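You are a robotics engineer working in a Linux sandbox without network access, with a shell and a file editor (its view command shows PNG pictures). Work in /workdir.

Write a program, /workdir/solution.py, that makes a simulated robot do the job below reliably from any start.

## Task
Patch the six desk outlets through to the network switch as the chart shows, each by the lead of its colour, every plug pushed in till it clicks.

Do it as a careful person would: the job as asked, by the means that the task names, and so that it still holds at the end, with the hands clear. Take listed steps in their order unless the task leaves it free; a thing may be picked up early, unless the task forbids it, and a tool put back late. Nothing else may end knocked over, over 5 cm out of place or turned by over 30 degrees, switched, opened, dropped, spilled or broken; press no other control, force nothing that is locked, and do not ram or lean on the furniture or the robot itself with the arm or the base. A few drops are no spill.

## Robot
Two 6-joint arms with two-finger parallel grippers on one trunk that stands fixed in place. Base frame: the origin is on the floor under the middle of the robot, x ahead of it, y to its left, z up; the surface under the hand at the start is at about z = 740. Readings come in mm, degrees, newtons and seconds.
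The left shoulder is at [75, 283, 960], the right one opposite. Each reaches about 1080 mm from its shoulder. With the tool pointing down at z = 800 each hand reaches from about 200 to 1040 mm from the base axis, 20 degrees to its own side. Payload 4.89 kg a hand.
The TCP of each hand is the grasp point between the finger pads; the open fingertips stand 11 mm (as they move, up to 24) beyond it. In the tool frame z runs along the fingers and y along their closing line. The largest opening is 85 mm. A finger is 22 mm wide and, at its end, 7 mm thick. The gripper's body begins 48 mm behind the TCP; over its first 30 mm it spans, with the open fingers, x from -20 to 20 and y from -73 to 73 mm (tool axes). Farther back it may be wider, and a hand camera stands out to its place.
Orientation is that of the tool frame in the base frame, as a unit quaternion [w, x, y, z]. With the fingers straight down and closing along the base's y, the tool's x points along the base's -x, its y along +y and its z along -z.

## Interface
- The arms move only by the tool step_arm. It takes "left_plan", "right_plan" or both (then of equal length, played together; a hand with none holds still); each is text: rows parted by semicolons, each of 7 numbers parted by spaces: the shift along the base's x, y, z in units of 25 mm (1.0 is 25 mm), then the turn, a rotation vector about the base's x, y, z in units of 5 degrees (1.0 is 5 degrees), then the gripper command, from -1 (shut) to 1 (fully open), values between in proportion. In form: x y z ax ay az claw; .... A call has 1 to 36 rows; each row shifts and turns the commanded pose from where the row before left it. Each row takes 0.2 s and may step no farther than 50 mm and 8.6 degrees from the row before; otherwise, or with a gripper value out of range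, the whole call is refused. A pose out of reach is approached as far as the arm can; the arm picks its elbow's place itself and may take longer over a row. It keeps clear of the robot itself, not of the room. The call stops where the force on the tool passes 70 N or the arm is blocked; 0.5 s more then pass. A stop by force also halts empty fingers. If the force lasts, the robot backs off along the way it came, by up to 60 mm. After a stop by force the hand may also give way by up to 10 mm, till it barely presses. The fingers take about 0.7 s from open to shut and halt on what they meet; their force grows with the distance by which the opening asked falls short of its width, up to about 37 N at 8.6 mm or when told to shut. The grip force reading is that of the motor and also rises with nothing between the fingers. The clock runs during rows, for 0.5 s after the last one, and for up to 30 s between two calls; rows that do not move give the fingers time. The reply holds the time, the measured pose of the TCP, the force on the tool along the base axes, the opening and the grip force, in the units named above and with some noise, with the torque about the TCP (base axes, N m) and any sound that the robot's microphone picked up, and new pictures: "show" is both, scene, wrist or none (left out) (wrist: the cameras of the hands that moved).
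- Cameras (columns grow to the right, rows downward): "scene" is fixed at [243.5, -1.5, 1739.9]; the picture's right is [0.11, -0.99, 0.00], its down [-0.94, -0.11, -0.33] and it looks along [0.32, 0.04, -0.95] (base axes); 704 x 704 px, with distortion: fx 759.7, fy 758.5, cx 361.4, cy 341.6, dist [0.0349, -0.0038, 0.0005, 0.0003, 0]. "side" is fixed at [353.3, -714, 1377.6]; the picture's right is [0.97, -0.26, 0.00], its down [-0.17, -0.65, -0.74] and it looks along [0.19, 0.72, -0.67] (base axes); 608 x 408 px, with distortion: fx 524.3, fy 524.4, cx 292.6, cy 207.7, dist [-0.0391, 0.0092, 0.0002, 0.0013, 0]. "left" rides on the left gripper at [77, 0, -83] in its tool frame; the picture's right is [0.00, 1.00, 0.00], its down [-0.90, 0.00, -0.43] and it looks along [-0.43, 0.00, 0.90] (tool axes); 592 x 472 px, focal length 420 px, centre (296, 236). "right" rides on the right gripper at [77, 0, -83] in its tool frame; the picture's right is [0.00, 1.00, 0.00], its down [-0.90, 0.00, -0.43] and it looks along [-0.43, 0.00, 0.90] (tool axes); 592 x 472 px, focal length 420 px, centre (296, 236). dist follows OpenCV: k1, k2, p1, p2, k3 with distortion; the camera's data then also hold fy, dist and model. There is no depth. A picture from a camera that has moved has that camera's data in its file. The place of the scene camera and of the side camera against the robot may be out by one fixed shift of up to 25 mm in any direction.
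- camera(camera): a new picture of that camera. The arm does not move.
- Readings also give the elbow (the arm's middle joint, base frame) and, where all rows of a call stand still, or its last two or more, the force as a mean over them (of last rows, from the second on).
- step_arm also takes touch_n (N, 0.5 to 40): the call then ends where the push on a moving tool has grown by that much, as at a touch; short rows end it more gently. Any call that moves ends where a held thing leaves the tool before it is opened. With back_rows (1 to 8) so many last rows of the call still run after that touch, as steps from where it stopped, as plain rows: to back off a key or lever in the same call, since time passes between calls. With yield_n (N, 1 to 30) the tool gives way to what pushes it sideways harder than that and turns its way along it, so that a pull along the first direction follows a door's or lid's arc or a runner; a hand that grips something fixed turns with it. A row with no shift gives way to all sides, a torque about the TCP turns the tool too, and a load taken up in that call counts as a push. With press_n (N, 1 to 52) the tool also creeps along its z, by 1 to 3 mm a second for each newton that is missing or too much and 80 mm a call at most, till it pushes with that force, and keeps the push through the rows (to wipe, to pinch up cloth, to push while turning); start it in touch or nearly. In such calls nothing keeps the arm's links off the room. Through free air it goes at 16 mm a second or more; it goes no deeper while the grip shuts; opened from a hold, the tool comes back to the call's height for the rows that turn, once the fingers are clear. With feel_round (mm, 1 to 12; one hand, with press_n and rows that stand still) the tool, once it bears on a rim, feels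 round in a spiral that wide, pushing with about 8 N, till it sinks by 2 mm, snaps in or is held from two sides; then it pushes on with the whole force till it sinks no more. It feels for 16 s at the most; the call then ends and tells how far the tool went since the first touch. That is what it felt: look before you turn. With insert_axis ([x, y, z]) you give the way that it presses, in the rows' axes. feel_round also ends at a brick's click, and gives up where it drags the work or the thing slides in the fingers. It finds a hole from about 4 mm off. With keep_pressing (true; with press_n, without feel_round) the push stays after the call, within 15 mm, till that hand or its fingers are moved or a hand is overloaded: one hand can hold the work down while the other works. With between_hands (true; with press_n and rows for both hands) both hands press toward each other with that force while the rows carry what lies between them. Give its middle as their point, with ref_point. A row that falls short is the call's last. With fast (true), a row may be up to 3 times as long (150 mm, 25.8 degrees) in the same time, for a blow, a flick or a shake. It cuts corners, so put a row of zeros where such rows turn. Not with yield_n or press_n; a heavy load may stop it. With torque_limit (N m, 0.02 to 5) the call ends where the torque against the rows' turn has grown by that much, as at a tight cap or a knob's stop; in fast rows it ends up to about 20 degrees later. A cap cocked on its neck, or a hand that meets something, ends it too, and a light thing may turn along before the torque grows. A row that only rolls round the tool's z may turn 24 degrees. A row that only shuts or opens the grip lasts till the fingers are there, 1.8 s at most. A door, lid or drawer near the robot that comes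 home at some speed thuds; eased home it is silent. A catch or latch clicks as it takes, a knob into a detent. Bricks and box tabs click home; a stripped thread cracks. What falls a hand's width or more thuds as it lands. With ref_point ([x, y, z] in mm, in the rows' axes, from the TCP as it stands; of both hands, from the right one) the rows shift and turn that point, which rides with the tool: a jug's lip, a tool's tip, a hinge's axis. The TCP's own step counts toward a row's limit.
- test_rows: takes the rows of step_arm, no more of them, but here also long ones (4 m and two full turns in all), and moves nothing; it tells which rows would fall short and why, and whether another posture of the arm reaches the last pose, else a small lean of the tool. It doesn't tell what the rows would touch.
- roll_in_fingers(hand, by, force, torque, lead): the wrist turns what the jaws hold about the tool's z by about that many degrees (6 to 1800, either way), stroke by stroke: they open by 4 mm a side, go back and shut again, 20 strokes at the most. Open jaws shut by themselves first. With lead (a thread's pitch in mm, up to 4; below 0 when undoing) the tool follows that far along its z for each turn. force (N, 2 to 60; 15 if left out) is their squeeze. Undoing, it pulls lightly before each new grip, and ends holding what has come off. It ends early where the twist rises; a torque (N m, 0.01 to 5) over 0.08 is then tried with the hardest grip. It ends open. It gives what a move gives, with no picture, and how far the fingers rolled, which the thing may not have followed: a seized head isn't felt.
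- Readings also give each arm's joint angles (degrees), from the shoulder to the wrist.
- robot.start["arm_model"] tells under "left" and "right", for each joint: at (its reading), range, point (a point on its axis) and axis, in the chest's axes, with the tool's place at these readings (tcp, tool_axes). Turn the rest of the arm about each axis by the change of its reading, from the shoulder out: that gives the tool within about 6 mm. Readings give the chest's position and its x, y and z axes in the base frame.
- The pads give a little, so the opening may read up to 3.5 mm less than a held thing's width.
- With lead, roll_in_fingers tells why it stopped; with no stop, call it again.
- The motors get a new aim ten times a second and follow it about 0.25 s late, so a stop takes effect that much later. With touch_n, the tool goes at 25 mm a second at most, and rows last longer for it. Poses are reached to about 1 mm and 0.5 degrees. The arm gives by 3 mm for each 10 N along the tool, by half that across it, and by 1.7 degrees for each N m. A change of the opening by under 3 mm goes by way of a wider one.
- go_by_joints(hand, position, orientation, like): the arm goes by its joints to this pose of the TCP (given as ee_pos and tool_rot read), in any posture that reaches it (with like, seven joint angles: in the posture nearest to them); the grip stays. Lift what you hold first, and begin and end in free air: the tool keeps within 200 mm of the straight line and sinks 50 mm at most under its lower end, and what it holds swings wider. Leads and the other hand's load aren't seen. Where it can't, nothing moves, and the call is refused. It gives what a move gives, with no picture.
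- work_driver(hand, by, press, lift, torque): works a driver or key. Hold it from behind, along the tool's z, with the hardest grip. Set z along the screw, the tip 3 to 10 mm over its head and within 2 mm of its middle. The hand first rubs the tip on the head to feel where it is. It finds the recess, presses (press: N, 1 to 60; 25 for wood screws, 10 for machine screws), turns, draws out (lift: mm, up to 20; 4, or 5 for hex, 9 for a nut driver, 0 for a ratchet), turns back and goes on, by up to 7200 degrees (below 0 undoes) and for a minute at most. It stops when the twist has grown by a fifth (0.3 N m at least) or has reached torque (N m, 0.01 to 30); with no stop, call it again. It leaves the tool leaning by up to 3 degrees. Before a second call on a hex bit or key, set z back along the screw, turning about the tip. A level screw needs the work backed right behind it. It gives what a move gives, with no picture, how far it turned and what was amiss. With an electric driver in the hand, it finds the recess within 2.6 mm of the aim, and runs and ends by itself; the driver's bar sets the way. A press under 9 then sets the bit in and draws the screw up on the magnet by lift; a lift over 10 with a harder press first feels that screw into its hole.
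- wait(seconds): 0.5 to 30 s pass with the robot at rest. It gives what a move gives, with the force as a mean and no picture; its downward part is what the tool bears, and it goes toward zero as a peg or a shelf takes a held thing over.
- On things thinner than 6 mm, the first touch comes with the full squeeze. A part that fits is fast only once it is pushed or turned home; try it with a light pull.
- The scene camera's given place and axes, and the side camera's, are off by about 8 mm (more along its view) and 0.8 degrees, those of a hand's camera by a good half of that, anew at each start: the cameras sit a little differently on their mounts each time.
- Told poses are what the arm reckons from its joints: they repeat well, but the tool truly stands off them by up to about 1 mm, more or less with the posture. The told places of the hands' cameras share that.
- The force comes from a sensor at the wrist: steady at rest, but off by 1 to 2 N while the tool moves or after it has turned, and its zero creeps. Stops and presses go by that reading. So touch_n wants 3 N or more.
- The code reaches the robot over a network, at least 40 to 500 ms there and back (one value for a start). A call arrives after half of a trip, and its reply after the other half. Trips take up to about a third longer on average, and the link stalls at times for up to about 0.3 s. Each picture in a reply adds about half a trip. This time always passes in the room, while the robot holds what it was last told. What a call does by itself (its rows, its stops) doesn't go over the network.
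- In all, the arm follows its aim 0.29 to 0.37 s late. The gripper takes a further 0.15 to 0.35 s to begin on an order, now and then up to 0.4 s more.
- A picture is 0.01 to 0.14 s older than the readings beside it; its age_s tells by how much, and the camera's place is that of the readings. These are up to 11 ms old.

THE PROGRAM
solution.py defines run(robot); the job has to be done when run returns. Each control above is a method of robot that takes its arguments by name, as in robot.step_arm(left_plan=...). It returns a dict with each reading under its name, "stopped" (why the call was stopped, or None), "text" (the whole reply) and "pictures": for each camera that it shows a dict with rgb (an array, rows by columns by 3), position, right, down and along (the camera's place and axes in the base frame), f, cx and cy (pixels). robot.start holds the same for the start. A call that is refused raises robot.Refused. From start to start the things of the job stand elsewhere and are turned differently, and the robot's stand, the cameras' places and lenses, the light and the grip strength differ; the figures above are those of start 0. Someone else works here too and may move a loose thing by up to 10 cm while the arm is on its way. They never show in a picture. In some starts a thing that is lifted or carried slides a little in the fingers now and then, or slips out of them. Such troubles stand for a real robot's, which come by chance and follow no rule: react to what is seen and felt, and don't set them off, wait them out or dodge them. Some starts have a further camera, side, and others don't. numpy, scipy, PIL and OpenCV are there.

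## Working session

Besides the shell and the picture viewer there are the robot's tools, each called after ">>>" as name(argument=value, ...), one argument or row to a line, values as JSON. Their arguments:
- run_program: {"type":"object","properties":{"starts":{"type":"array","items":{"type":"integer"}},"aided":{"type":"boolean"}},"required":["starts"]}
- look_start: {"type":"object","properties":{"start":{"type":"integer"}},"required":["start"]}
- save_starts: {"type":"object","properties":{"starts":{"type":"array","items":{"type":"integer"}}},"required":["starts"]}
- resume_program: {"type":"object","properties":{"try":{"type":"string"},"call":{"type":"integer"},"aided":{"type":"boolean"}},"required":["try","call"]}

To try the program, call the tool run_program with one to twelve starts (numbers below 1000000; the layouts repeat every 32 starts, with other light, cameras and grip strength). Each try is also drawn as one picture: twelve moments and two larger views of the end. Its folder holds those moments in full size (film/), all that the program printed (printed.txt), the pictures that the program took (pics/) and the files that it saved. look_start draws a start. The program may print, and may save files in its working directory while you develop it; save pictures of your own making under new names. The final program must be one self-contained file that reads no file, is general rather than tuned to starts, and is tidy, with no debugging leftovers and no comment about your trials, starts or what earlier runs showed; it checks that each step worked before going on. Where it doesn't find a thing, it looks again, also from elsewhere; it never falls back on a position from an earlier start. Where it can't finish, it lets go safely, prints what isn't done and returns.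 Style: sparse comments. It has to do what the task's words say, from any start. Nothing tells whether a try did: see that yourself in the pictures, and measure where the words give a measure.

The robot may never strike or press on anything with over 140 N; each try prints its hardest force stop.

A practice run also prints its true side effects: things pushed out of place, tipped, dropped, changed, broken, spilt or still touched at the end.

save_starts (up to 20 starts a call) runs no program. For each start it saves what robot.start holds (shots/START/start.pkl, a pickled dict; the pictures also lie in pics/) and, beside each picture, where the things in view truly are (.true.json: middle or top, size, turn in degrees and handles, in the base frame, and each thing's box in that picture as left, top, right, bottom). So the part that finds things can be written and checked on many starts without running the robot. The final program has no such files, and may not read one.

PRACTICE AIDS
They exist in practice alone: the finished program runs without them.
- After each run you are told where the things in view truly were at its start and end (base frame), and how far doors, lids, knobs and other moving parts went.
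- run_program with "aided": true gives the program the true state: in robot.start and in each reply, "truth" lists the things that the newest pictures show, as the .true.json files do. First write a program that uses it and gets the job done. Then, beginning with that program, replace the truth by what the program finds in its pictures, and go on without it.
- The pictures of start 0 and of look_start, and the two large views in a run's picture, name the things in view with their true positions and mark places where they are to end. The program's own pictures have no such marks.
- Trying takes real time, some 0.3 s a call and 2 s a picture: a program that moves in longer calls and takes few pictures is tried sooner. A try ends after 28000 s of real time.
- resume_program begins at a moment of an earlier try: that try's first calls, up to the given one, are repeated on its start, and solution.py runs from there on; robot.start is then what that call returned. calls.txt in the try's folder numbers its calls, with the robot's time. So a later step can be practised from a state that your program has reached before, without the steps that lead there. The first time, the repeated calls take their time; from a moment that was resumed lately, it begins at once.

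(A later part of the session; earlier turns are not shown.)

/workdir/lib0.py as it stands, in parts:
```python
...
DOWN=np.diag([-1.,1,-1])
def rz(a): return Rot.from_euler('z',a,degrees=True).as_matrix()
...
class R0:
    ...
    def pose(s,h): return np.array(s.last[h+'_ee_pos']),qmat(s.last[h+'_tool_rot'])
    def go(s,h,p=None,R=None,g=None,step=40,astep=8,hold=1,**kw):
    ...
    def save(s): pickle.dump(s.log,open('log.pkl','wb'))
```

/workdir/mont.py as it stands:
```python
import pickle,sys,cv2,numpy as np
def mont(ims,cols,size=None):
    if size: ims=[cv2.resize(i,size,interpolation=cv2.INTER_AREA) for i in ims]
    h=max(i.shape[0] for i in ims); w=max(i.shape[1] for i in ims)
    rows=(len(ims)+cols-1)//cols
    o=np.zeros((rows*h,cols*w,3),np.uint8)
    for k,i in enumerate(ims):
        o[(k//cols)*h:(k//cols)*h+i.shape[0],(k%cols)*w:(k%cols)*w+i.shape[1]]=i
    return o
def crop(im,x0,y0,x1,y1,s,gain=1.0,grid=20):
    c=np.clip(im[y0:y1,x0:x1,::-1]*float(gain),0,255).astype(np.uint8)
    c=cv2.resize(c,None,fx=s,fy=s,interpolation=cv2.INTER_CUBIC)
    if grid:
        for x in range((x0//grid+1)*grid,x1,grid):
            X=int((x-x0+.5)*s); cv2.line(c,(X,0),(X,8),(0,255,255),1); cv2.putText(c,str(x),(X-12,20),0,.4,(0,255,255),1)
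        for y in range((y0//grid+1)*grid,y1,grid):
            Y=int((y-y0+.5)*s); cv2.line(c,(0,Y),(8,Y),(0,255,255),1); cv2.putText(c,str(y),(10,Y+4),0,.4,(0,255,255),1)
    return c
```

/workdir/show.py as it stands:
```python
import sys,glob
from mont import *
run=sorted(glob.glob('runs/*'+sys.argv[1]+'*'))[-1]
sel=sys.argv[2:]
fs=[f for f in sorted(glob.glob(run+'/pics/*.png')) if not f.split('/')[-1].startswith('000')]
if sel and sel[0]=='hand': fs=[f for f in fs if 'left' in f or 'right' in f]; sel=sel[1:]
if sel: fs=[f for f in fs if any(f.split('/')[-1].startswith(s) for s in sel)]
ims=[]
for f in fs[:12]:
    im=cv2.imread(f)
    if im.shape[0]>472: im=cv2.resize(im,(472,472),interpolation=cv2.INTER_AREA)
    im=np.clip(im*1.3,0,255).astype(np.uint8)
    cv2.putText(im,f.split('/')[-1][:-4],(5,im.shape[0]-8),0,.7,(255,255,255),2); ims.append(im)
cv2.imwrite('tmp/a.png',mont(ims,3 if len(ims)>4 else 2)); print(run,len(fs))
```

>>> run_program(
  starts=[0],
  aided=true,
)

```text
start 0: the program ran to its end; ended at 37 s after 14 calls; force stops 0; side effects: none; picture: runs/005_start0/film.png
truly, at the start (base frame, mm): patch lead middle [685.0, -78.0, 743.0]; patch plug middle [693.0, 187.0, 745.0], turned 178.0 degrees; patch plug middle [677.0, -343.0, 745.0], turned -2.0 degrees; patch lead middle [447.0, -78.0, 743.0]; patch plug middle [458.0, 187.0, 745.0], turned 178.0 degrees; patch plug middle [439.0, -342.0, 745.0], turned -2.0 degrees; patch lead middle [671.0, 7.0, 743.0]; patch plug middle [681.0, 272.0, 745.0], turned 178.0 degrees; patch plug middle [662.0, -258.0, 745.0], turned -2.0 degrees; patch lead middle [565.0, 20.0, 744.0]; patch plug middle [596.0, 278.0, 745.0], turned 179.0 degrees; patch plug middle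 [450.0, -207.0, 750.0], turned -47.0 degrees; patch lead middle [608.0, -57.0, 743.0]; patch plug middle [621.0, 208.0, 745.0], turned 176.0 degrees; patch plug middle [588.0, -321.0, 745.0], turned -4.0 degrees; patch lead middle [527.0, -34.0, 743.0]
truly, at the end (base frame, mm): patch lead middle [685.0, -78.0, 743.0]; patch plug middle [693.0, 187.0, 745.0], turned 178.0 degrees; patch plug middle [677.0, -343.0, 745.0], turned -2.0 degrees; patch lead middle [447.0, -78.0, 743.0]; patch plug middle [458.0, 187.0, 745.0], turned 178.0 degrees; patch plug middle [439.0, -342.0, 745.0], turned -2.0 degrees; patch lead middle [671.0, 7.0, 743.0]; patch plug middle [681.0, 272.0, 745.0], turned 178.0 degrees; patch plug middle [662.0, -258.0, 745.0], turned -2.0 degrees; patch lead middle [565.0, 20.0, 744.0]; patch plug middle [596.0, 278.0, 745.0], turned 179.0 degrees; patch plug middle [450.0, -207.0, 750.0], turned -47.0 degrees; patch lead middle [602.0, -70.0, 760.0]; patch plug middle [697.0, 34.0, 788.0], turned 90.0 degrees; patch plug middle [575.0, -309.0, 748.0], turned 170.0 degrees; patch lead middle [527.0, -34.0, 743.0]
8, 105.9, 90.0, 2.8]
right_elbow: [169.9, -407.9, 1370.1]

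left t=6.8 aim [530. 100. 790.] err [ 0.4 -0.2 -0.3] [0.4 0.1 0.1] F [-0.1, -0.2, -0.5] open 27.2 None
left t=8.6 aim [620.6 202.5 800. ] err [-0.2  0.2  0. ] [-0.2  0.   0. ] F [-0.2, -1.3, 0.6] open 27.2 None
left t=9.8 aim [620.6 202.5 765.5] err [-0.2  0.5  0.2] [ 0.1 -0.2 -0.5] F [0.1, -0.8, 0.2] open 27.2 None
left t=12.2 aim [620.4 203.  765.7] err [0.2 0.  0. ] [-0.1  0.1 -0. ] F [0.2, -0.7, 0.0] open 13.7 None
37.0
left t=13.8 aim [620.6 202.5 860. ] err [-0.4 -0.7  0. ] [-0.1  0.1  0.1] F [-0.6, -0.6, -0.9] open 13.7 None
left t=17.0 aim [640.  38. 860.] err [ 0.1 -0.2 -0.3] [0.1 0.1 0. ] F [3.3, 0.3, -3.2] open 13.7 None
right t=20.6 aim [640. -60. 880.] err [ 0.8 -0.3 -0.9] [0.1 0.1 0.1] F [2.8, -0.4, -2.3] open 85.1 None
right t=24.3 aim [ 600. -260.  950.] err [ 0.  -0.2  1.4] [ 0.1 -0.2  0. ] F [0.0, 0.0, -0.5] open 85.1 None
left t=25.6 aim [679.5  38.5 807.5] err [0.4 0.4 0. ] [-0.1 -0.1  0. ] F [3.4, -0.4, -2.4] open 13.7 None
left t=34.0 aim [679.9  38.9 807.5] err [14.9 -4.8  1.8] [-0.8  7.5 -0.2] F [0.9, -0.7, -2.4] open 13.7 stopped in row 2 (left hand): it sank and bears again, or is held from two sides; the commanded pose is now the measured one
clock: 34.0
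left_ee_pos: [694.8, 34.1, 809.3]
left_tool_rot: [-0.064, 0.002, 0.998, -0.008]
left_wrist_force: [0.9, -0.7, -2.4]
left_mean force: [-6.4, -0.46, -2.2]
left_wrist_torque: [0.09, 0.41, 0.01]
left_opening: 13.7
left_finger_force: 37.3
left_joint angles: [19.8, 47.3, 0.0, 71.2, 111.9, 86.7, 19.4]
left_elbow: [351.9, 307.0, 1248.0]
right_ee_pos: [600.0, -260.1, 951.4]
right_tool_rot: [0.002, 0.0, 1.0, 0.001]
right_wrist_force: [0.0, -0.2, -0.2]
right_mean force: [0.0, -0.29, -0.11]
right_wrist_torque: [0.03, -0.01, 0.0]
right_opening: 85.1
right_finger_force: 0.0
right_joint angles: [2.7, 13.4, 0.0, 104.0, 117.6, 89.9, 2.7]
right_elbow: [157.8, -408.0, 1372.9]
left joints allow a turn about the tool's z of: [190.0, -150.0]
the left tool went since the first touch: [9.9, -4.2, 1.7]
chest position: [-0.1, 0.1, 959.9]
chest axes: [[1.0, 0.0, 0.0001], [0.0, 1.0, 0.0], [-0.0001, 0.0, 1.0]]
heard: snap
stopped in row 2 (left hand): it sank and bears again, or is held from two sides; the commanded pose is now the measured one
left t=35.8 aim [694.8  34.1 809.3] err [0.1 0.  0.1] [ 0.   0.2 -0. ] F [2.9, -1.0, -3.7] open 21.6 None
left t=37.2 aim [694.9  34.1 869.4] err [ 0.5  0.1 -0.2] [0. 0. 0.] F [2.8, -0.6, -3.5] open 21.6 None
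```

```bash
cd /workdir; head -32 runs/005_start0/printed.txt | grep -v joint; ls runs/005_start0/pics/*.png | xargs -n1 basename | tr '\n' ' '; python3 show.py 005 hand
```

```text
left t=3.1 aim [530. 100. 790.] err [ 0.5 -0.2  0.1] [-0.2  0.   0.1] F [-3.0, 0.5, 3.9] open 27.2 None
left t=5.7 aim [530. 100. 755.] err [ 0.5 -0.1 13.9] [-0.2  0.   0.1] F [-1.0, -1.0, 2.3] open 27.2 stopped in row 10 (left hand): the force on the tool changed by as much as was asked; the commanded pose now lies on the row's line, as far along as the tool got
clock: 5.7
left_ee_pos: [530.5, 99.9, 768.9]
left_tool_rot: [-0.001, -0.683, 0.731, -0.001]
left_wrist_force: [-1.0, -1.0, 2.3]
left_wrist_torque: [0.18, 0.01, -0.01]
left_opening: 27.2
left_finger_force: 0.1
left_elbow: [262.1, 337.0, 1325.2]
right_ee_pos: [640.5, -257.8, 1021.2]
right_tool_rot: [0.0, 0.0, 1.0, 0.0]
right_wrist_force: [0.3, -0.4, -0.2]
right_wrist_torque: [0.06, 0.04, 0.0]
right_opening: 85.1
right_finger_force: 0.0
right_elbow: [169.9, -407.9, 1370.1]

left t=6.8 aim [530. 100. 790.] err [ 0.4 -0.2 -0.3] [0.4 0.1 0.1] F [-0.1, -0.2, -0.5] open 27.2 None
left t=8.6 aim [620.6 202.5 800. ] err [-0.2  0.2  0. ] [-0.2  0.   0. ] F [-0.2, -1.3, 0.6] open 27.2 None
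left t=9.8 aim [620.6 202.5 765.5] err [-0.2  0.5  0.2] [ 0.1 -0.2 -0.5] F [0.1, -0.8, 0.2] open 27.2 None
left t=12.2 aim [620.4 203.  765.7] err [0.2 0.  0. ] [-0.1  0.1 -0. ] F [0.2, -0.7, 0.0] open 13.7 None
37.0
left t=13.8 aim [620.6 202.5 860. ] err [-0.4 -0.7  0. ] [-0.1  0.1  0.1] F [-0.6, -0.6, -0.9] open 13.7 None
left t=17.0 aim [640.  38. 860.] err [ 0.1 -0.2 -0.3] [0.1 0.1 0. ] F [3.3, 0.3, -3.2] open 13.7 None
right t=20.6 aim [640. -60. 880.] err [ 0.8 -0.3 -0.9] [0.1 0.1 0.1] F [2.8, -0.4, -2.3] open 85.1 None
right t=24.3 aim [ 600. -260.  950.] err [ 0.  -0.2  1.4] [ 0.1 -0.2  0. ] F [0.0, 0.0, -0.5] open 85.1 None
left t=25.6 aim [679.5  38.5 807.5] err [0.4 0.4 0. ] [-0.1 -0.1  0. ] F [3.4, -0.4, -2.4] open 13.7 None
left t=34.0 aim [679.9  38.9 807.5] err [14.9 -4.8  1.8] [-0.8  7.5 -0.2] F [0.9, -0.7, -2.4] open 13.7 stopped in row 2 (left hand): it sank and bears again, or is held from two sides; the commanded pose is now the measured one
clock: 34.0
000_left.png 000_right.png 000_scene.png 000_side.png 004_left.png 005_left.png 006_left.png 007_left.png 009_left.png 010_left.png 011_right.png 011_scene.png 013_left.png 013_scene.png 014_left.png 016_left.png 017_left.png 017_scene.png runs/005_start0 11
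```

View /workdir/tmp/a.png

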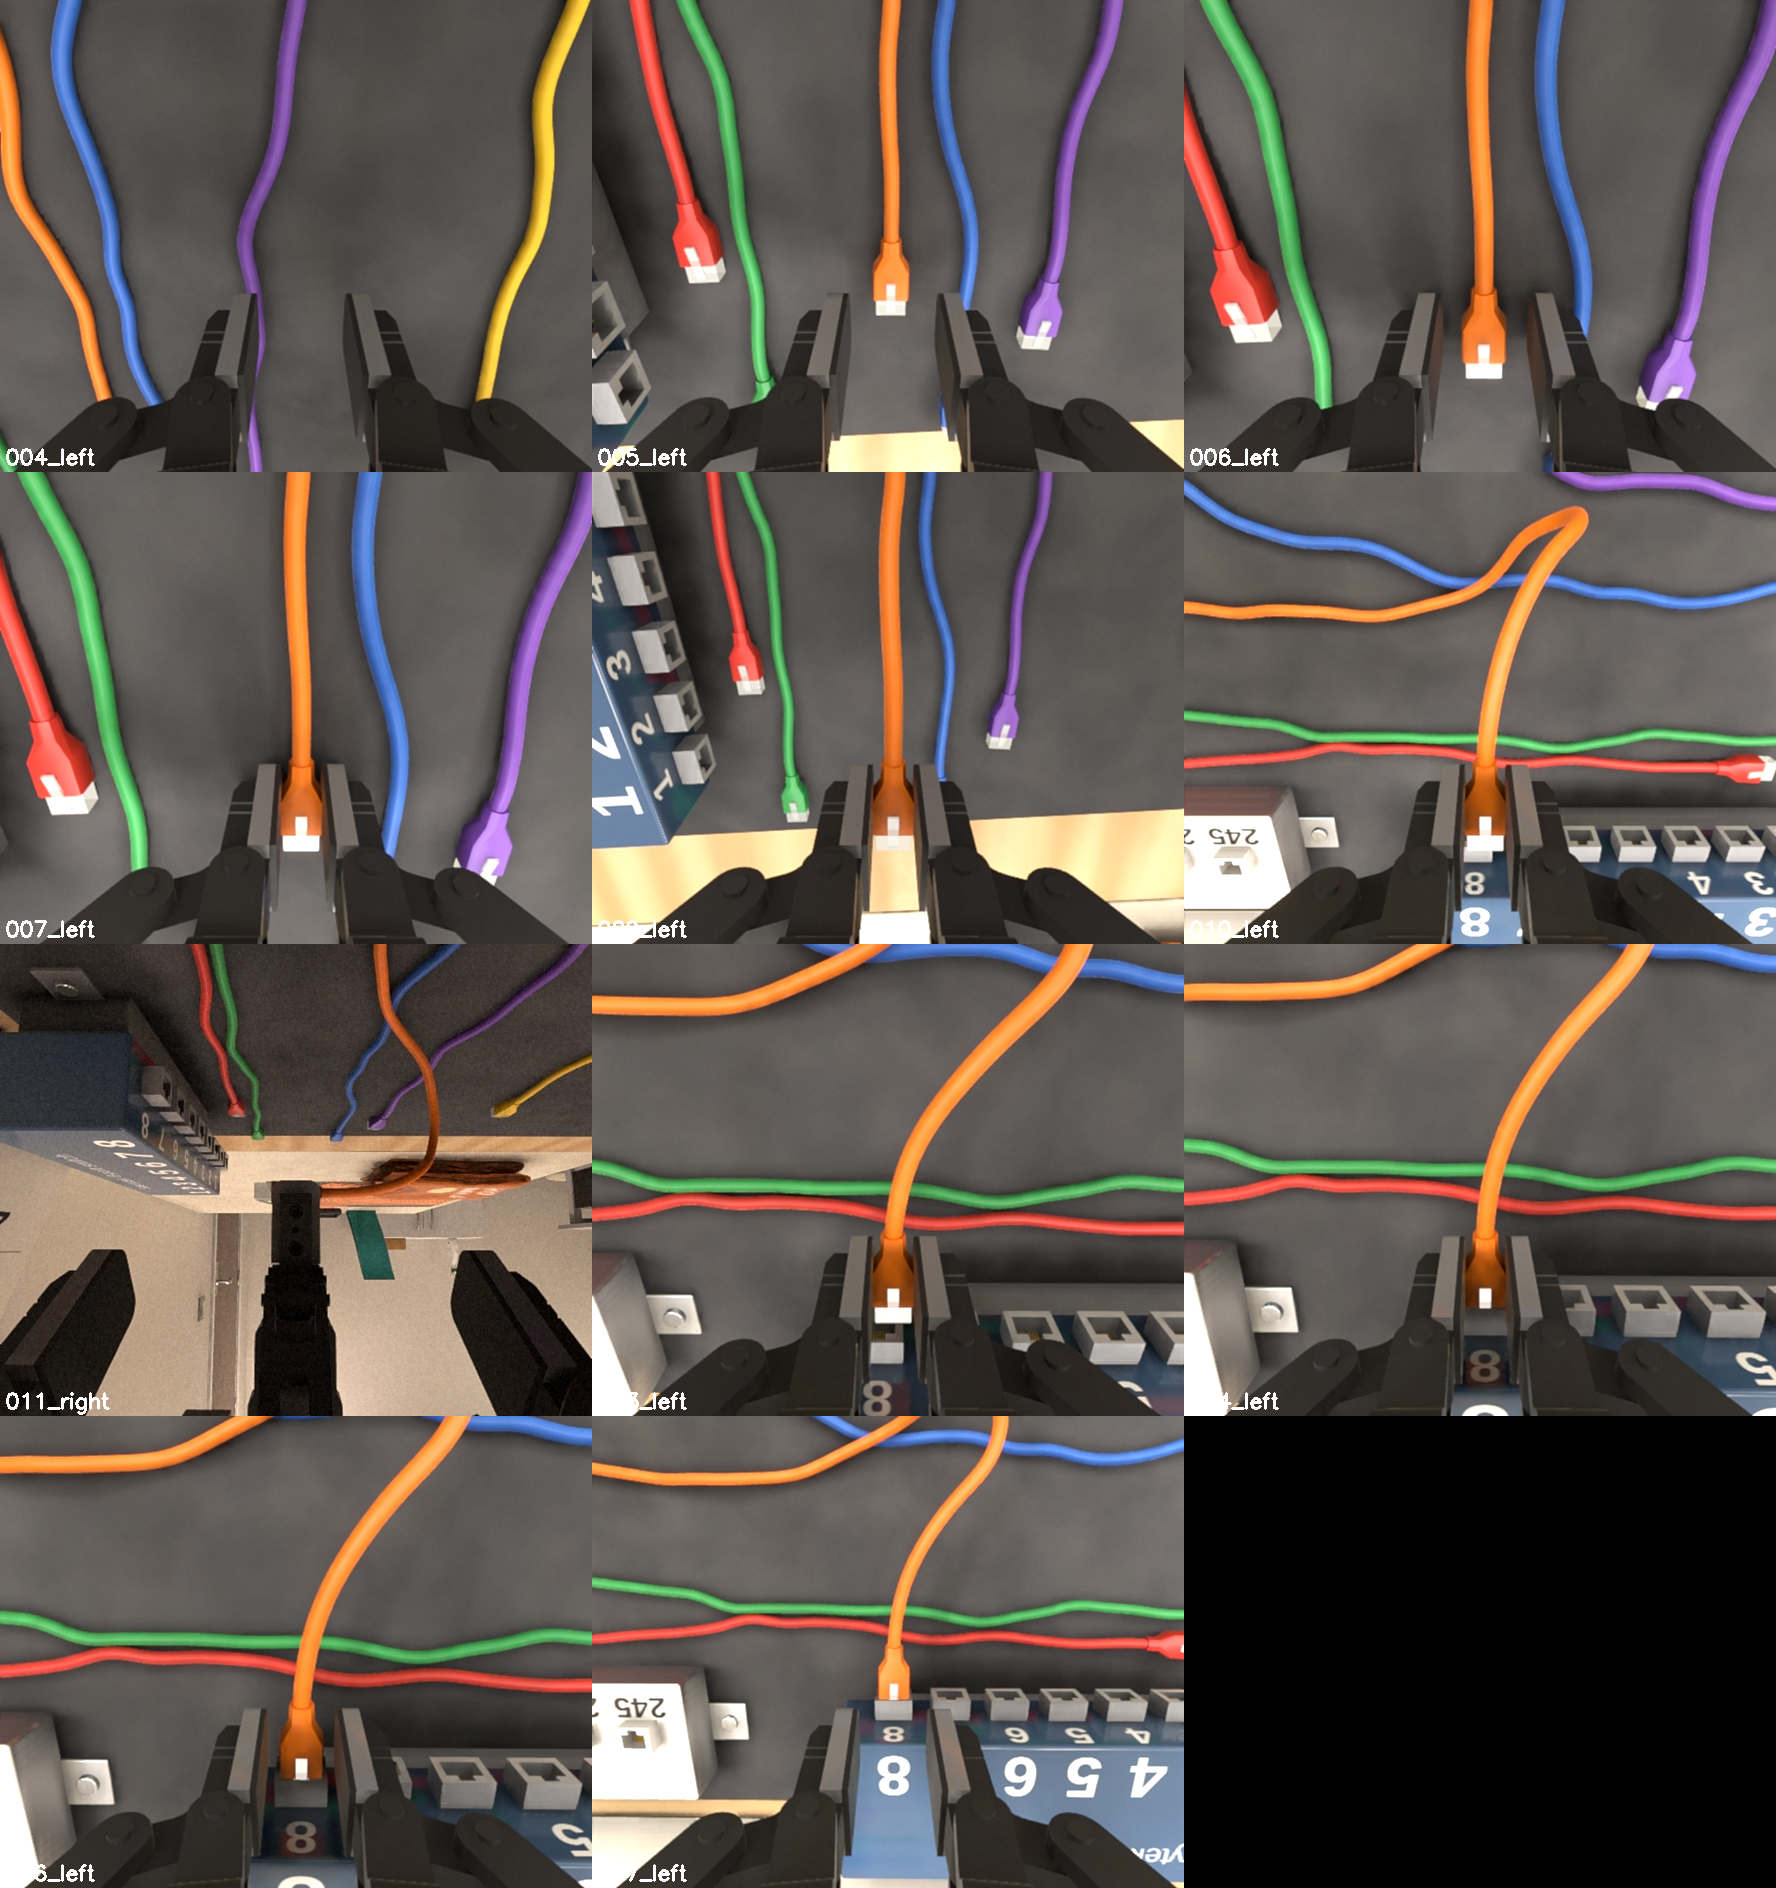

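```bash
cd /workdir; cat >> lib0.py <<'E'
def frame(a,n):
    a=np.array(a,float);a/=np.linalg.norm(a);n=np.array(n,float);n=n-a*(a@n);n/=np.linalg.norm(n)
    return np.stack([a,np.cross(n,a),n],1)
def hold(tau,front,lead=-1.0):
    t=np.radians(tau);z=np.array([np.sin(t),0,-np.cos(t)]);x=np.array([np.cos(t),0,np.sin(t)])*(1 if front else -1)
    return np.array([lead-24*np.sin(t)-11*np.cos(t),0,24*np.cos(t)+11*np.sin(t)-4.3]),np.stack([x,np.cross(z,x),z],1)
def tool(o,F,G): return np.array(o)+F@G[0],F@G[1]
def go2(s,T,g={},step=40,astep=8,hold=1,**kw):
    D={};n=1
    s.g.update(g)
    for h,(p,R) in T.items():
        p0,R0_=s.pose(h);w=np.degrees(Rot.from_matrix(R@R0_.T).as_rotvec());d=p-p0;D[h]=(d,w)
        n=max(n,int(np.ceil(max(np.linalg.norm(d)/step,np.linalg.norm(w)/astep))))
    pl={h+'_plan':';'.join([' '.join('%.5f'%x for x in [*(d/n/25),*(w/n/5),s.g[h]])]*n+['0 0 0 0 0 0 %.4f'%s.g[h]]*hold) for h,(d,w) in D.items()}
    s.last=s.r.step_arm(**pl,**kw); s.log.append(s.last)
    print('t=%.1f'%s.last['clock'],*[(h,(s.pose(h)[0]-T[h][0]).round(1).tolist(),s.last[h+'_wrist_force'],s.last[h+'_opening']) for h in T],s.last['stopped'],heard(s.last))
def heard(r): return [l for l in r['text'].split('\n') if 'heard' in l or 'went since' in l]
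R0.go2=go2
UP=np.array([0,0,1.])
def flat(c,yaw):
    F=frame([np.cos(np.radians(yaw)),np.sin(np.radians(yaw)),0],UP); return np.array(c)+7*F[:,0],F
E
cat lib0.py > solution.py; cat >> solution.py <<'E'
def patch(a,cl,yl,cr,yr,port,outlet,tau):
    S=dict(show='wrist')
    GL=hold(0,False);GR=hold(tau,True,-1 if tau<33 else 0)
    ol,Fl=flat(cl,yl);orr,Fr=flat(cr,yr)
    a.go2({'left':tool(ol+60*UP,Fl,GL),'right':tool(orr+60*UP,Fr,GR)},{'left':-.4,'right':-.4})
    a.go2({'left':tool(ol,Fl,GL),'right':tool(orr,Fr,GR)})
    a.go2({'left':tool(ol,Fl,GL),'right':tool(orr,Fr,GR)},{'left':-1,'right':-1},hold=4,**S)
    a.go2({'left':tool(ol+50*UP,Fl,GL),'right':tool(orr+50*UP,Fr,GR)})
    a.go2({'left':tool([480,200,800],Fl,GL),'right':tool([480,-320,800],Fr,GR)})
    a.go2({'left':tool([520,170,900],frame([1,1,0],UP),GL),'right':tool([520,-270,900],frame([-1,-1,0],UP),GR)})
    FS=frame([1,0,0],UP);FO=frame([0,0,-1],[-1,0,0])
    P=np.array([704,34+26*(8-port),788.]);O=np.array([730,-95.4-36*(outlet-245),780.])
    a.go2({'left':tool(P+[-25,0,90],FS,GL),'right':tool(O+[-30,0,100],FO,GR)},show='both')
    a.go2({'left':tool(P+[-14,0,0],FS,GL),'right':tool(O+[0,0,14],FO,GR)},show='both')
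    a.go2({'left':tool(P+[2,0,0],FS,GL)},step=2,touch_n=20,**S)
    a.go('right',hold=1,press_n=15,feel_round=5,insert_axis=[0,0,-1],**S); print(heard(a.last))
    a.go2({h:a.pose(h) for h in a.g},{'left':-.5,'right':-.5},hold=3)
    a.go2({h:(a.pose(h)[0]-60*a.pose(h)[1][:,2],a.pose(h)[1]) for h in a.g},**S)
    a.go2({'left':([520,330,980],rz(45)@DOWN),'right':([520,-330,980],rz(45)@DOWN)},show='scene')
def run(robot):
    a=R0(robot)
    patch(a,[621,208,745],86,[588,-321,745],-94,8,249,35)
    patch(a,[596,278,745],89,[450,-207,750],-137,4,248,35)
    a.save()
E
```

```text
(no output)
```

>>> run_program(
  starts=[0],
  aided=true,
)

```text
start 0: the program ran to its end; ended at 74 s after 26 calls; force stops 0; side effects: none; picture: runs/006_start0/film.png
truly, at the start (base frame, mm): patch lead middle [685.0, -78.0, 743.0]; patch plug middle [693.0, 187.0, 745.0], turned 178.0 degrees; patch plug middle [677.0, -343.0, 745.0], turned -2.0 degrees; patch lead middle [447.0, -78.0, 743.0]; patch plug middle [458.0, 187.0, 745.0], turned 178.0 degrees; patch plug middle [439.0, -342.0, 745.0], turned -2.0 degrees; patch lead middle [671.0, 7.0, 743.0]; patch plug middle [681.0, 272.0, 745.0], turned 178.0 degrees; patch plug middle [662.0, -258.0, 745.0], turned -2.0 degrees; patch lead middle [565.0, 20.0, 744.0]; patch plug middle [596.0, 278.0, 745.0], turned 179.0 degrees; patch plug middle [450.0, -207.0, 750.0], turned -47.0 degrees; patch lead middle [608.0, -57.0, 743.0]; patch plug middle [621.0, 208.0, 745.0], turned 176.0 degrees; patch plug middle [588.0, -321.0, 745.0], turned -4.0 degrees; patch lead middle [527.0, -34.0, 743.0]
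truly, at the end (base frame, mm): patch lead middle [685.0, -78.0, 743.0]; patch plug middle [693.0, 187.0, 745.0], turned 178.0 degrees; patch plug middle [677.0, -343.0, 745.0], turned -2.0 degrees; patch lead middle [447.0, -78.0, 743.0]; patch plug middle [458.0, 187.0, 745.0], turned 178.0 degrees; patch plug middle [439.0, -342.0, 745.0], turned -2.0 degrees; patch lead middle [671.0, 7.0, 743.0]; patch plug middle [681.0, 272.0, 745.0], turned 178.0 degrees; patch plug middle [662.0, -258.0, 745.0], turned -2.0 degrees; patch lead middle [639.0, -29.0, 803.0]; patch plug middle [693.0, 138.0, 787.0], turned 91.0 degrees; patch plug middle [731.0, -202.0, 791.0], turned -90.0 degrees; patch lead middle [640.0, -112.0, 770.0]; patch plug middle [693.0, 34.0, 788.0], turned 90.0 degrees; patch plug middle [734.0, -239.0, 791.0], turned -90.0 degrees; patch lead middle [527.0, -34.0, 743.0]
], [0.3, 0.3, 0.6], 13.7) ('right', [-0.0, 0.3, -1.0], [0.2, 1.2, 0.1], 13.7) None []
t=19.9 ('left', [-5.2, -0.2, -0.9], [-14.6, -0.2, 0.3], 13.7) None []
right t=30.8 aim [ 708.  -239.1  816.9] err [ -0.8   1.6 -15. ] [-0.2 -8.6  0.2] F [0.7, 2.3, 0.5] open 13.7 stopped in row 2 (right hand): it sank and bears again, or is held from two sides; the commanded pose is now the measured one
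['the right tool went since the first touch: [-0.3, 1.5, -8.3]']
t=32.9 ('left', [0.0, 0.0, 0.0], [-0.4, -0.2, -0.8], 21.6) ('right', [0.0, 0.0, 0.0], [0.6, 1.6, 0.3], 21.3) None []
t=34.2 ('left', [0.3, -0.1, -0.1], [0.6, -1.2, -0.4], 21.6) ('right', [0.0, 0.3, -0.7], [0.9, 1.6, -0.3], 21.3) None []
t=37.3 ('left', [0.6, -0.4, -0.6], [-2.1, -0.6, 1.3], 21.6) ('right', [-0.3, 0.3, 0.2], [1.9, -1.0, -2.3], 21.3) None []
t=39.5 ('left', [-0.4, 0.3, -0.3], [-3.3, 0.1, 3.0], 25.5) ('right', [0.2, -0.6, -0.5], [1.0, -2.2, -1.9], 25.2) None []
t=40.8 ('left', [0.9, 0.3, -0.1], [-3.8, 0.1, 3.6], 25.5) ('right', [-0.6, 0.1, 0.1], [1.3, -1.8, -1.9], 25.2) None []
t=42.6 ('left', [-0.2, 0.4, 0.5], [-3.5, 0.1, 3.2], 13.7) ('right', [0.5, 0.2, 0.0], [1.6, -1.8, -1.9], 13.7) None []
t=44.0 ('left', [-0.3, -0.3, 0.3], [-2.8, -0.7, 2.8], 13.7) ('right', [-0.0, 0.1, -0.5], [1.4, -1.5, -2.7], 13.7) None []
t=45.7 ('left', [-0.3, -0.2, 0.1], [-2.6, 0.4, 3.2], 13.7) ('right', [0.0, -0.1, 0.3], [1.3, -1.2, -2.2], 13.7) None []
t=47.9 ('left', [-0.6, -0.1, 0.5], [-2.1, -0.2, 1.0], 13.7) ('right', [0.1, 0.3, 0.1], [1.2, -2.3, -2.3], 13.7) None []
t=51.4 ('left', [0.7, 0.5, 0.4], [0.2, -0.3, -0.7], 13.7) ('right', [-0.7, 0.7, -1.0], [0.3, 1.5, -0.7], 13.7) None []
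t=53.1 ('left', [-0.3, -0.9, -0.6], [0.7, -1.0, 0.1], 13.7) ('right', [-0.4, -0.4, 0.7], [0.2, 2.8, 1.8], 13.7) None []
t=56.1 ('left', [-5.3, -0.4, -0.5], [-16.5, -0.9, 1.0], 13.7) None []
right t=67.5 aim [ 708.3 -203.7  817.2] err [ -2.9   2.3 -15.7] [-0.2 -8.3 -1.9] F [1.5, 1.8, 1.0] open 13.7 stopped in row 2 (right hand): it sank and bears again, or is held from two sides; the commanded pose is now the measured one
['the right tool went since the first touch: [-2.9, 1.9, -7.9]']
t=69.5 ('left', [0.0, 0.0, 0.1], [-0.9, 0.8, -1.2], 21.6) ('right', [-0.1, 0.1, 0.1], [0.2, 2.9, 0.8], 21.3) None []
t=70.8 ('left', [0.2, -0.0, -0.3], [-0.4, 0.7, -0.6], 21.6) ('right', [0.6, -0.7, -1.1], [0.7, 1.9, -0.1], 21.3) None []
t=73.9 ('left', [0.1, -0.7, 0.0], [-1.7, 0.1, 1.7], 21.6) ('right', [-0.1, 0.4, 0.7], [1.3, -0.6, -2.4], 21.3) None []
```

```bash
cd /workdir; ls runs/006_start0/pics/*.png | xargs -n1 basename | tr '\n' ' '
```

```text
000_left.png 000_right.png 000_scene.png 000_side.png 003_left.png 003_right.png 009_left.png 009_right.png 009_scene.png 010_left.png 010_right.png 010_scene.png 011_left.png 012_right.png 015_left.png 015_right.png 016_scene.png 019_left.png 019_right.png 025_left.png 025_right.png 025_scene.png 026_left.png 026_right.png 026_scene.png 027_left.png 028_right.png 031_left.png 031_right.png 032_scene.png 
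```

```bash
cd /workdir; python3 show.py 006 003_r 009_r 010_r 012_r 015_r 011_l 009_s 010_s 016_s 026_r 026_s 032_s
```

```text
runs/006_start0 12
```

View /workdir/tmp/a.png

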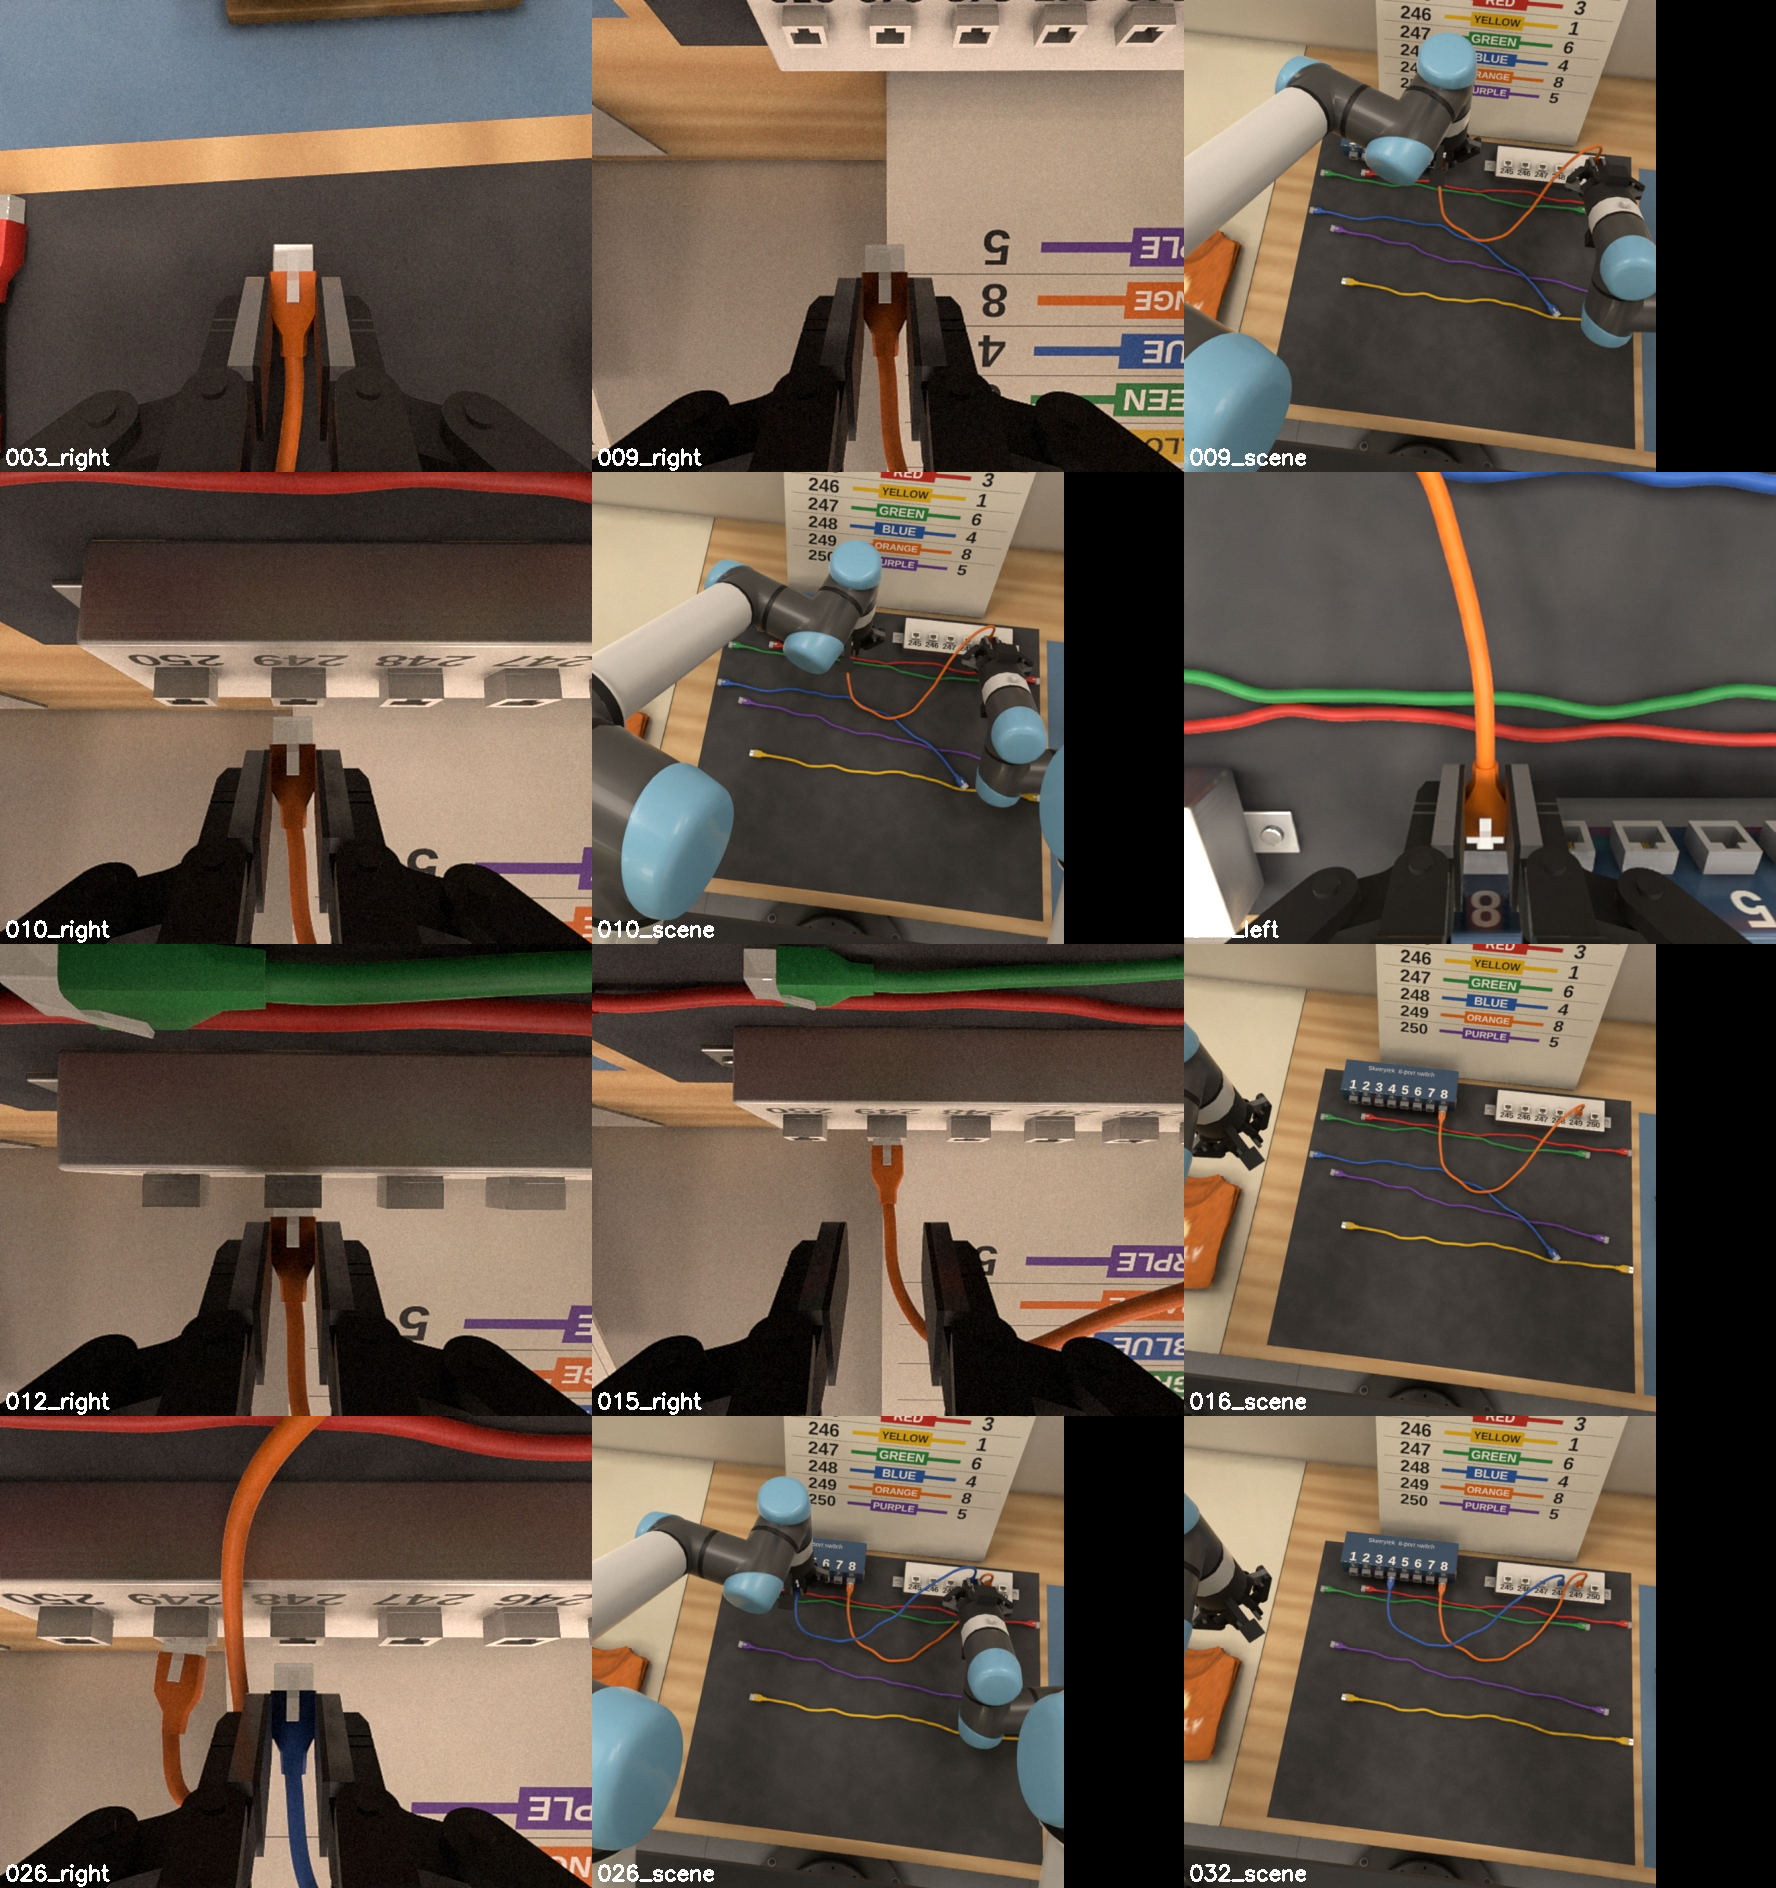

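```bash
cd /workdir; cat lib0.py > solution.py; cat >> solution.py <<'E'
import builtins
def run(robot):
    a=R0(robot)
    P_=builtins.print
    builtins.print=lambda *x,**k:None
    tau=40
    GL=hold(0,False);GR=hold(tau,True,0)
    ol,Fl=flat([621,208,745],86);orr,Fr=flat([588,-321,745],-94)
    a.go2({'left':tool(ol+60*UP,Fl,GL),'right':tool(orr+60*UP,Fr,GR)},{'left':-.4,'right':-.4})
    a.go2({'left':tool(ol,Fl,GL),'right':tool(orr,Fr,GR)})
    a.go2({'left':tool(ol,Fl,GL),'right':tool(orr,Fr,GR)},{'left':-1,'right':-1},hold=4,show='wrist')
    a.go2({'left':tool([520,170,900],frame([1,1,0],UP),GL),'right':tool([520,-270,900],frame([-1,-1,0],UP),GR)})
    FS=frame([1,0,0],UP);FO=frame([0,0,-1],[-1,0,0])
    P=np.array([704,34,788.]);O=np.array([731,-238,780.])
    def at(d,s,n,**kw):
        a.go2({'left':tool(P+FS@[d,s,n],FS,GL),'right':tool(O+FO@[d,s,n],FO,GR)},**kw)
        out=[]
        for h,o,F,G in (('left',P,FS,GL),('right',O,FO,GR)):
            p,R=a.pose(h);Fm=R@G[1].T;q=p-Fm@G[0]
            out+=[(F.T@(q-o)).round(1).tolist(),(F.T@a.last[h+'_wrist_force']).round(0).tolist(),np.degrees(Rot.from_matrix(F.T@Fm).as_rotvec()).round(1).tolist()]
        return out
    at(-90,0,30);at(-12,0,0)
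    for s,n in [(0,0),(1,0),(2,0),(3,0),(-1,0),(-2,0),(-3,0),(0,1),(0,2),(0,3),(0,4),(0,-1),(0,-2),(0,-3),(0,-4)]:
        at(-11,s,n,hold=0)
        P_(s,n,*at(-4,s,n,step=4,hold=0),heard(a.last))
    at(-11,0,0,show='wrist')
    for d in np.arange(-8,9,1.):
        P_(d,*at(d,0,0,hold=0),heard(a.last),a.last['stopped'])
    at(0,0,0,show='wrist')
    for d in (-2,-3,-4): P_(d,*at(d,0,0,hold=0),heard(a.last),a.last['stopped'])
    at(0,0,0)
    a.go2({h:a.pose(h) for h in a.g},{'left':-.5,'right':-.5},hold=3)
    a.go2({h:(a.pose(h)[0]-60*a.pose(h)[1][:,2],a.pose(h)[1]) for h in a.g},show='wrist')
    builtins.print=P_
    a.save()
E
```

```text
(no output)
```

>>> run_program(
  starts=[0],
)

```text
start 0: the program ran to its end; ended at 72 s after 61 calls; force stops 1, the hardest at 84 N; side effects: none; picture: runs/007_start0/film.png
truly, at the start (base frame, mm): patch lead middle [685.0, -78.0, 743.0]; patch plug middle [693.0, 187.0, 745.0], turned 178.0 degrees; patch plug middle [677.0, -343.0, 745.0], turned -2.0 degrees; patch lead middle [447.0, -78.0, 743.0]; patch plug middle [458.0, 187.0, 745.0], turned 178.0 degrees; patch plug middle [439.0, -342.0, 745.0], turned -2.0 degrees; patch lead middle [671.0, 7.0, 743.0]; patch plug middle [681.0, 272.0, 745.0], turned 178.0 degrees; patch plug middle [662.0, -258.0, 745.0], turned -2.0 degrees; patch lead middle [565.0, 20.0, 744.0]; patch plug middle [596.0, 278.0, 745.0], turned 179.0 degrees; patch plug middle [450.0, -207.0, 750.0], turned -47.0 degrees; patch lead middle [608.0, -57.0, 743.0]; patch plug middle [621.0, 208.0, 745.0], turned 176.0 degrees; patch plug middle [588.0, -321.0, 745.0], turned -4.0 degrees; patch lead middle [527.0, -34.0, 743.0]
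truly, at the end (base frame, mm): patch lead middle [685.0, -78.0, 743.0]; patch plug middle [693.0, 187.0, 745.0], turned 178.0 degrees; patch plug middle [677.0, -343.0, 745.0], turned -2.0 degrees; patch lead middle [447.0, -78.0, 743.0]; patch plug middle [458.0, 187.0, 745.0], turned 178.0 degrees; patch plug middle [439.0, -342.0, 745.0], turned -2.0 degrees; patch lead middle [671.0, 7.0, 743.0]; patch plug middle [681.0, 272.0, 745.0], turned 178.0 degrees; patch plug middle [662.0, -258.0, 745.0], turned -2.0 degrees; patch lead middle [565.0, 20.0, 744.0]; patch plug middle [596.0, 278.0, 745.0], turned 179.0 degrees; patch plug middle [450.0, -206.0, 750.0], turned -47.0 degrees; patch lead middle [606.0, -98.0, 765.0]; patch plug middle [693.0, 34.0, 788.0], turned 90.0 degrees; patch plug middle [761.0, -220.0, 782.0], turned 70.0 degrees; patch lead middle [527.0, -34.0, 743.0]
1] [] None
-7.0 [-7.9, 0.4, -0.4] [-0.0, -1.0, 1.0] [0.0, 0.1, 0.1] [-7.4, 0.2, -0.2] [-1.0, -3.0, -2.0] [0.1, 0.6, -0.2] [] None
-6.0 [-6.3, -0.3, -0.3] [-2.0, -0.0, 0.0] [0.0, 0.2, 0.1] [-6.5, 0.1, -0.3] [-1.0, -2.0, -2.0] [0.1, -0.3, 0.5] [] None
-5.0 [-5.7, -0.2, -0.3] [-4.0, -1.0, -1.0] [0.0, 0.0, 0.0] [-5.7, 0.2, -0.2] [-4.0, -2.0, -4.0] [0.1, 0.2, -0.2] [] None
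-4.0 [-5.2, -0.2, -0.3] [-7.0, -1.0, -0.0] [0.0, 0.1, 0.0] [-5.3, -0.1, 0.2] [-6.0, -2.0, -3.0] [0.1, 0.3, -0.2] [] None
-3.0 [-4.3, -0.3, -0.4] [-10.0, -1.0, 0.0] [0.0, 0.3, 0.0] [-4.8, -0.2, 0.3] [-9.0, -2.0, -1.0] [0.0, 0.1, 0.0] [] None
-2.0 [-3.4, -0.2, -0.2] [-14.0, -2.0, -1.0] [0.2, 0.2, -0.1] [-3.7, 0.1, 0.8] [-13.0, -1.0, -0.0] [0.1, 0.3, -0.0] [] None
-1.0 [-0.2, -0.3, -0.4] [-12.0, -2.0, -2.0] [-0.2, -0.3, -0.2] [-3.1, -0.1, 0.6] [-16.0, -1.0, 3.0] [0.0, 0.4, 0.0] ['heard: snap'] None
0.0 [-0.1, -0.3, -0.4] [-12.0, -4.0, -4.0] [0.1, 0.2, -0.1] [-2.3, 0.1, 0.5] [-21.0, -3.0, 5.0] [-0.5, -0.2, 0.1] [] None
1.0 [0.4, -0.3, -0.4] [-13.0, -5.0, -4.0] [0.1, 0.1, 0.2] [0.6, -0.3, -0.1] [-22.0, -2.0, 5.0] [0.1, -0.1, 0.2] ['heard: snap'] None
2.0 [0.6, -0.4, -0.4] [-16.0, -5.0, -4.0] [0.1, 0.2, 0.0] [0.7, -0.2, -0.1] [-25.0, -3.0, 4.0] [0.0, 0.4, -0.3] [] None
3.0 [0.9, -0.2, -0.3] [-21.0, -4.0, -4.0] [-0.3, 0.1, -0.2] [0.8, -0.3, -0.1] [-28.0, -3.0, 4.0] [-0.1, 0.2, -0.2] [] None
4.0 [0.8, -0.2, -0.3] [-30.0, -5.0, -3.0] [-0.2, 0.5, 0.0] [1.9, -0.2, -0.1] [-32.0, -3.0, 3.0] [0.2, 0.4, 0.3] [] None
5.0 [1.4, -0.3, -0.4] [-40.0, -4.0, -1.0] [0.3, 0.7, 0.1] [1.9, -0.2, -0.2] [-36.0, -5.0, 3.0] [-0.2, 0.3, -0.2] [] None
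6.0 [1.3, -0.2, -0.5] [-52.0, -4.0, 0.0] [0.2, 0.5, -0.1] [6.6, -0.3, -0.5] [-34.0, -5.0, 2.0] [0.0, 0.2, -0.3] [] None
7.0 [1.4, -0.2, -0.4] [-69.0, -3.0, 2.0] [0.2, 0.7, 0.0] [6.8, -0.3, -0.5] [-35.0, -6.0, -1.0] [-0.0, 0.2, 0.3] [] None
8.0 [1.3, -0.3, -0.6] [-8.0, 0.0, 6.0] [0.2, 0.8, 0.0] [6.7, -0.3, -0.5] [-6.0, -1.0, 5.0] [-0.1, 0.3, 0.2] [] stopped in row 1 (left hand): the force on the tool passed its limit at 84 N (the readings are from after the stop); the commanded pose is now the measured one
-2 [0.7, -0.3, -0.6] [7.0, -3.0, 1.0] [-0.3, -0.7, 0.0] [-6.1, 0.9, -0.7] [1.0, -2.0, -1.0] [0.3, 0.4, 0.0] ['heard: pop'] None
-3 [-0.8, -0.6, -0.5] [13.0, -2.0, -2.0] [-0.2, -0.5, 0.0] [-3.9, -0.4, -0.4] [0.0, -1.0, -1.0] [-0.1, 0.6, 0.0] [] None
-4 [-8.4, 1.4, 0.4] [1.0, -1.0, 0.0] [0.2, 0.7, 0.0] [-4.1, -0.0, -0.0] [0.0, -1.0, -1.0] [-0.1, -0.3, -0.2] ['heard: pop'] None
```

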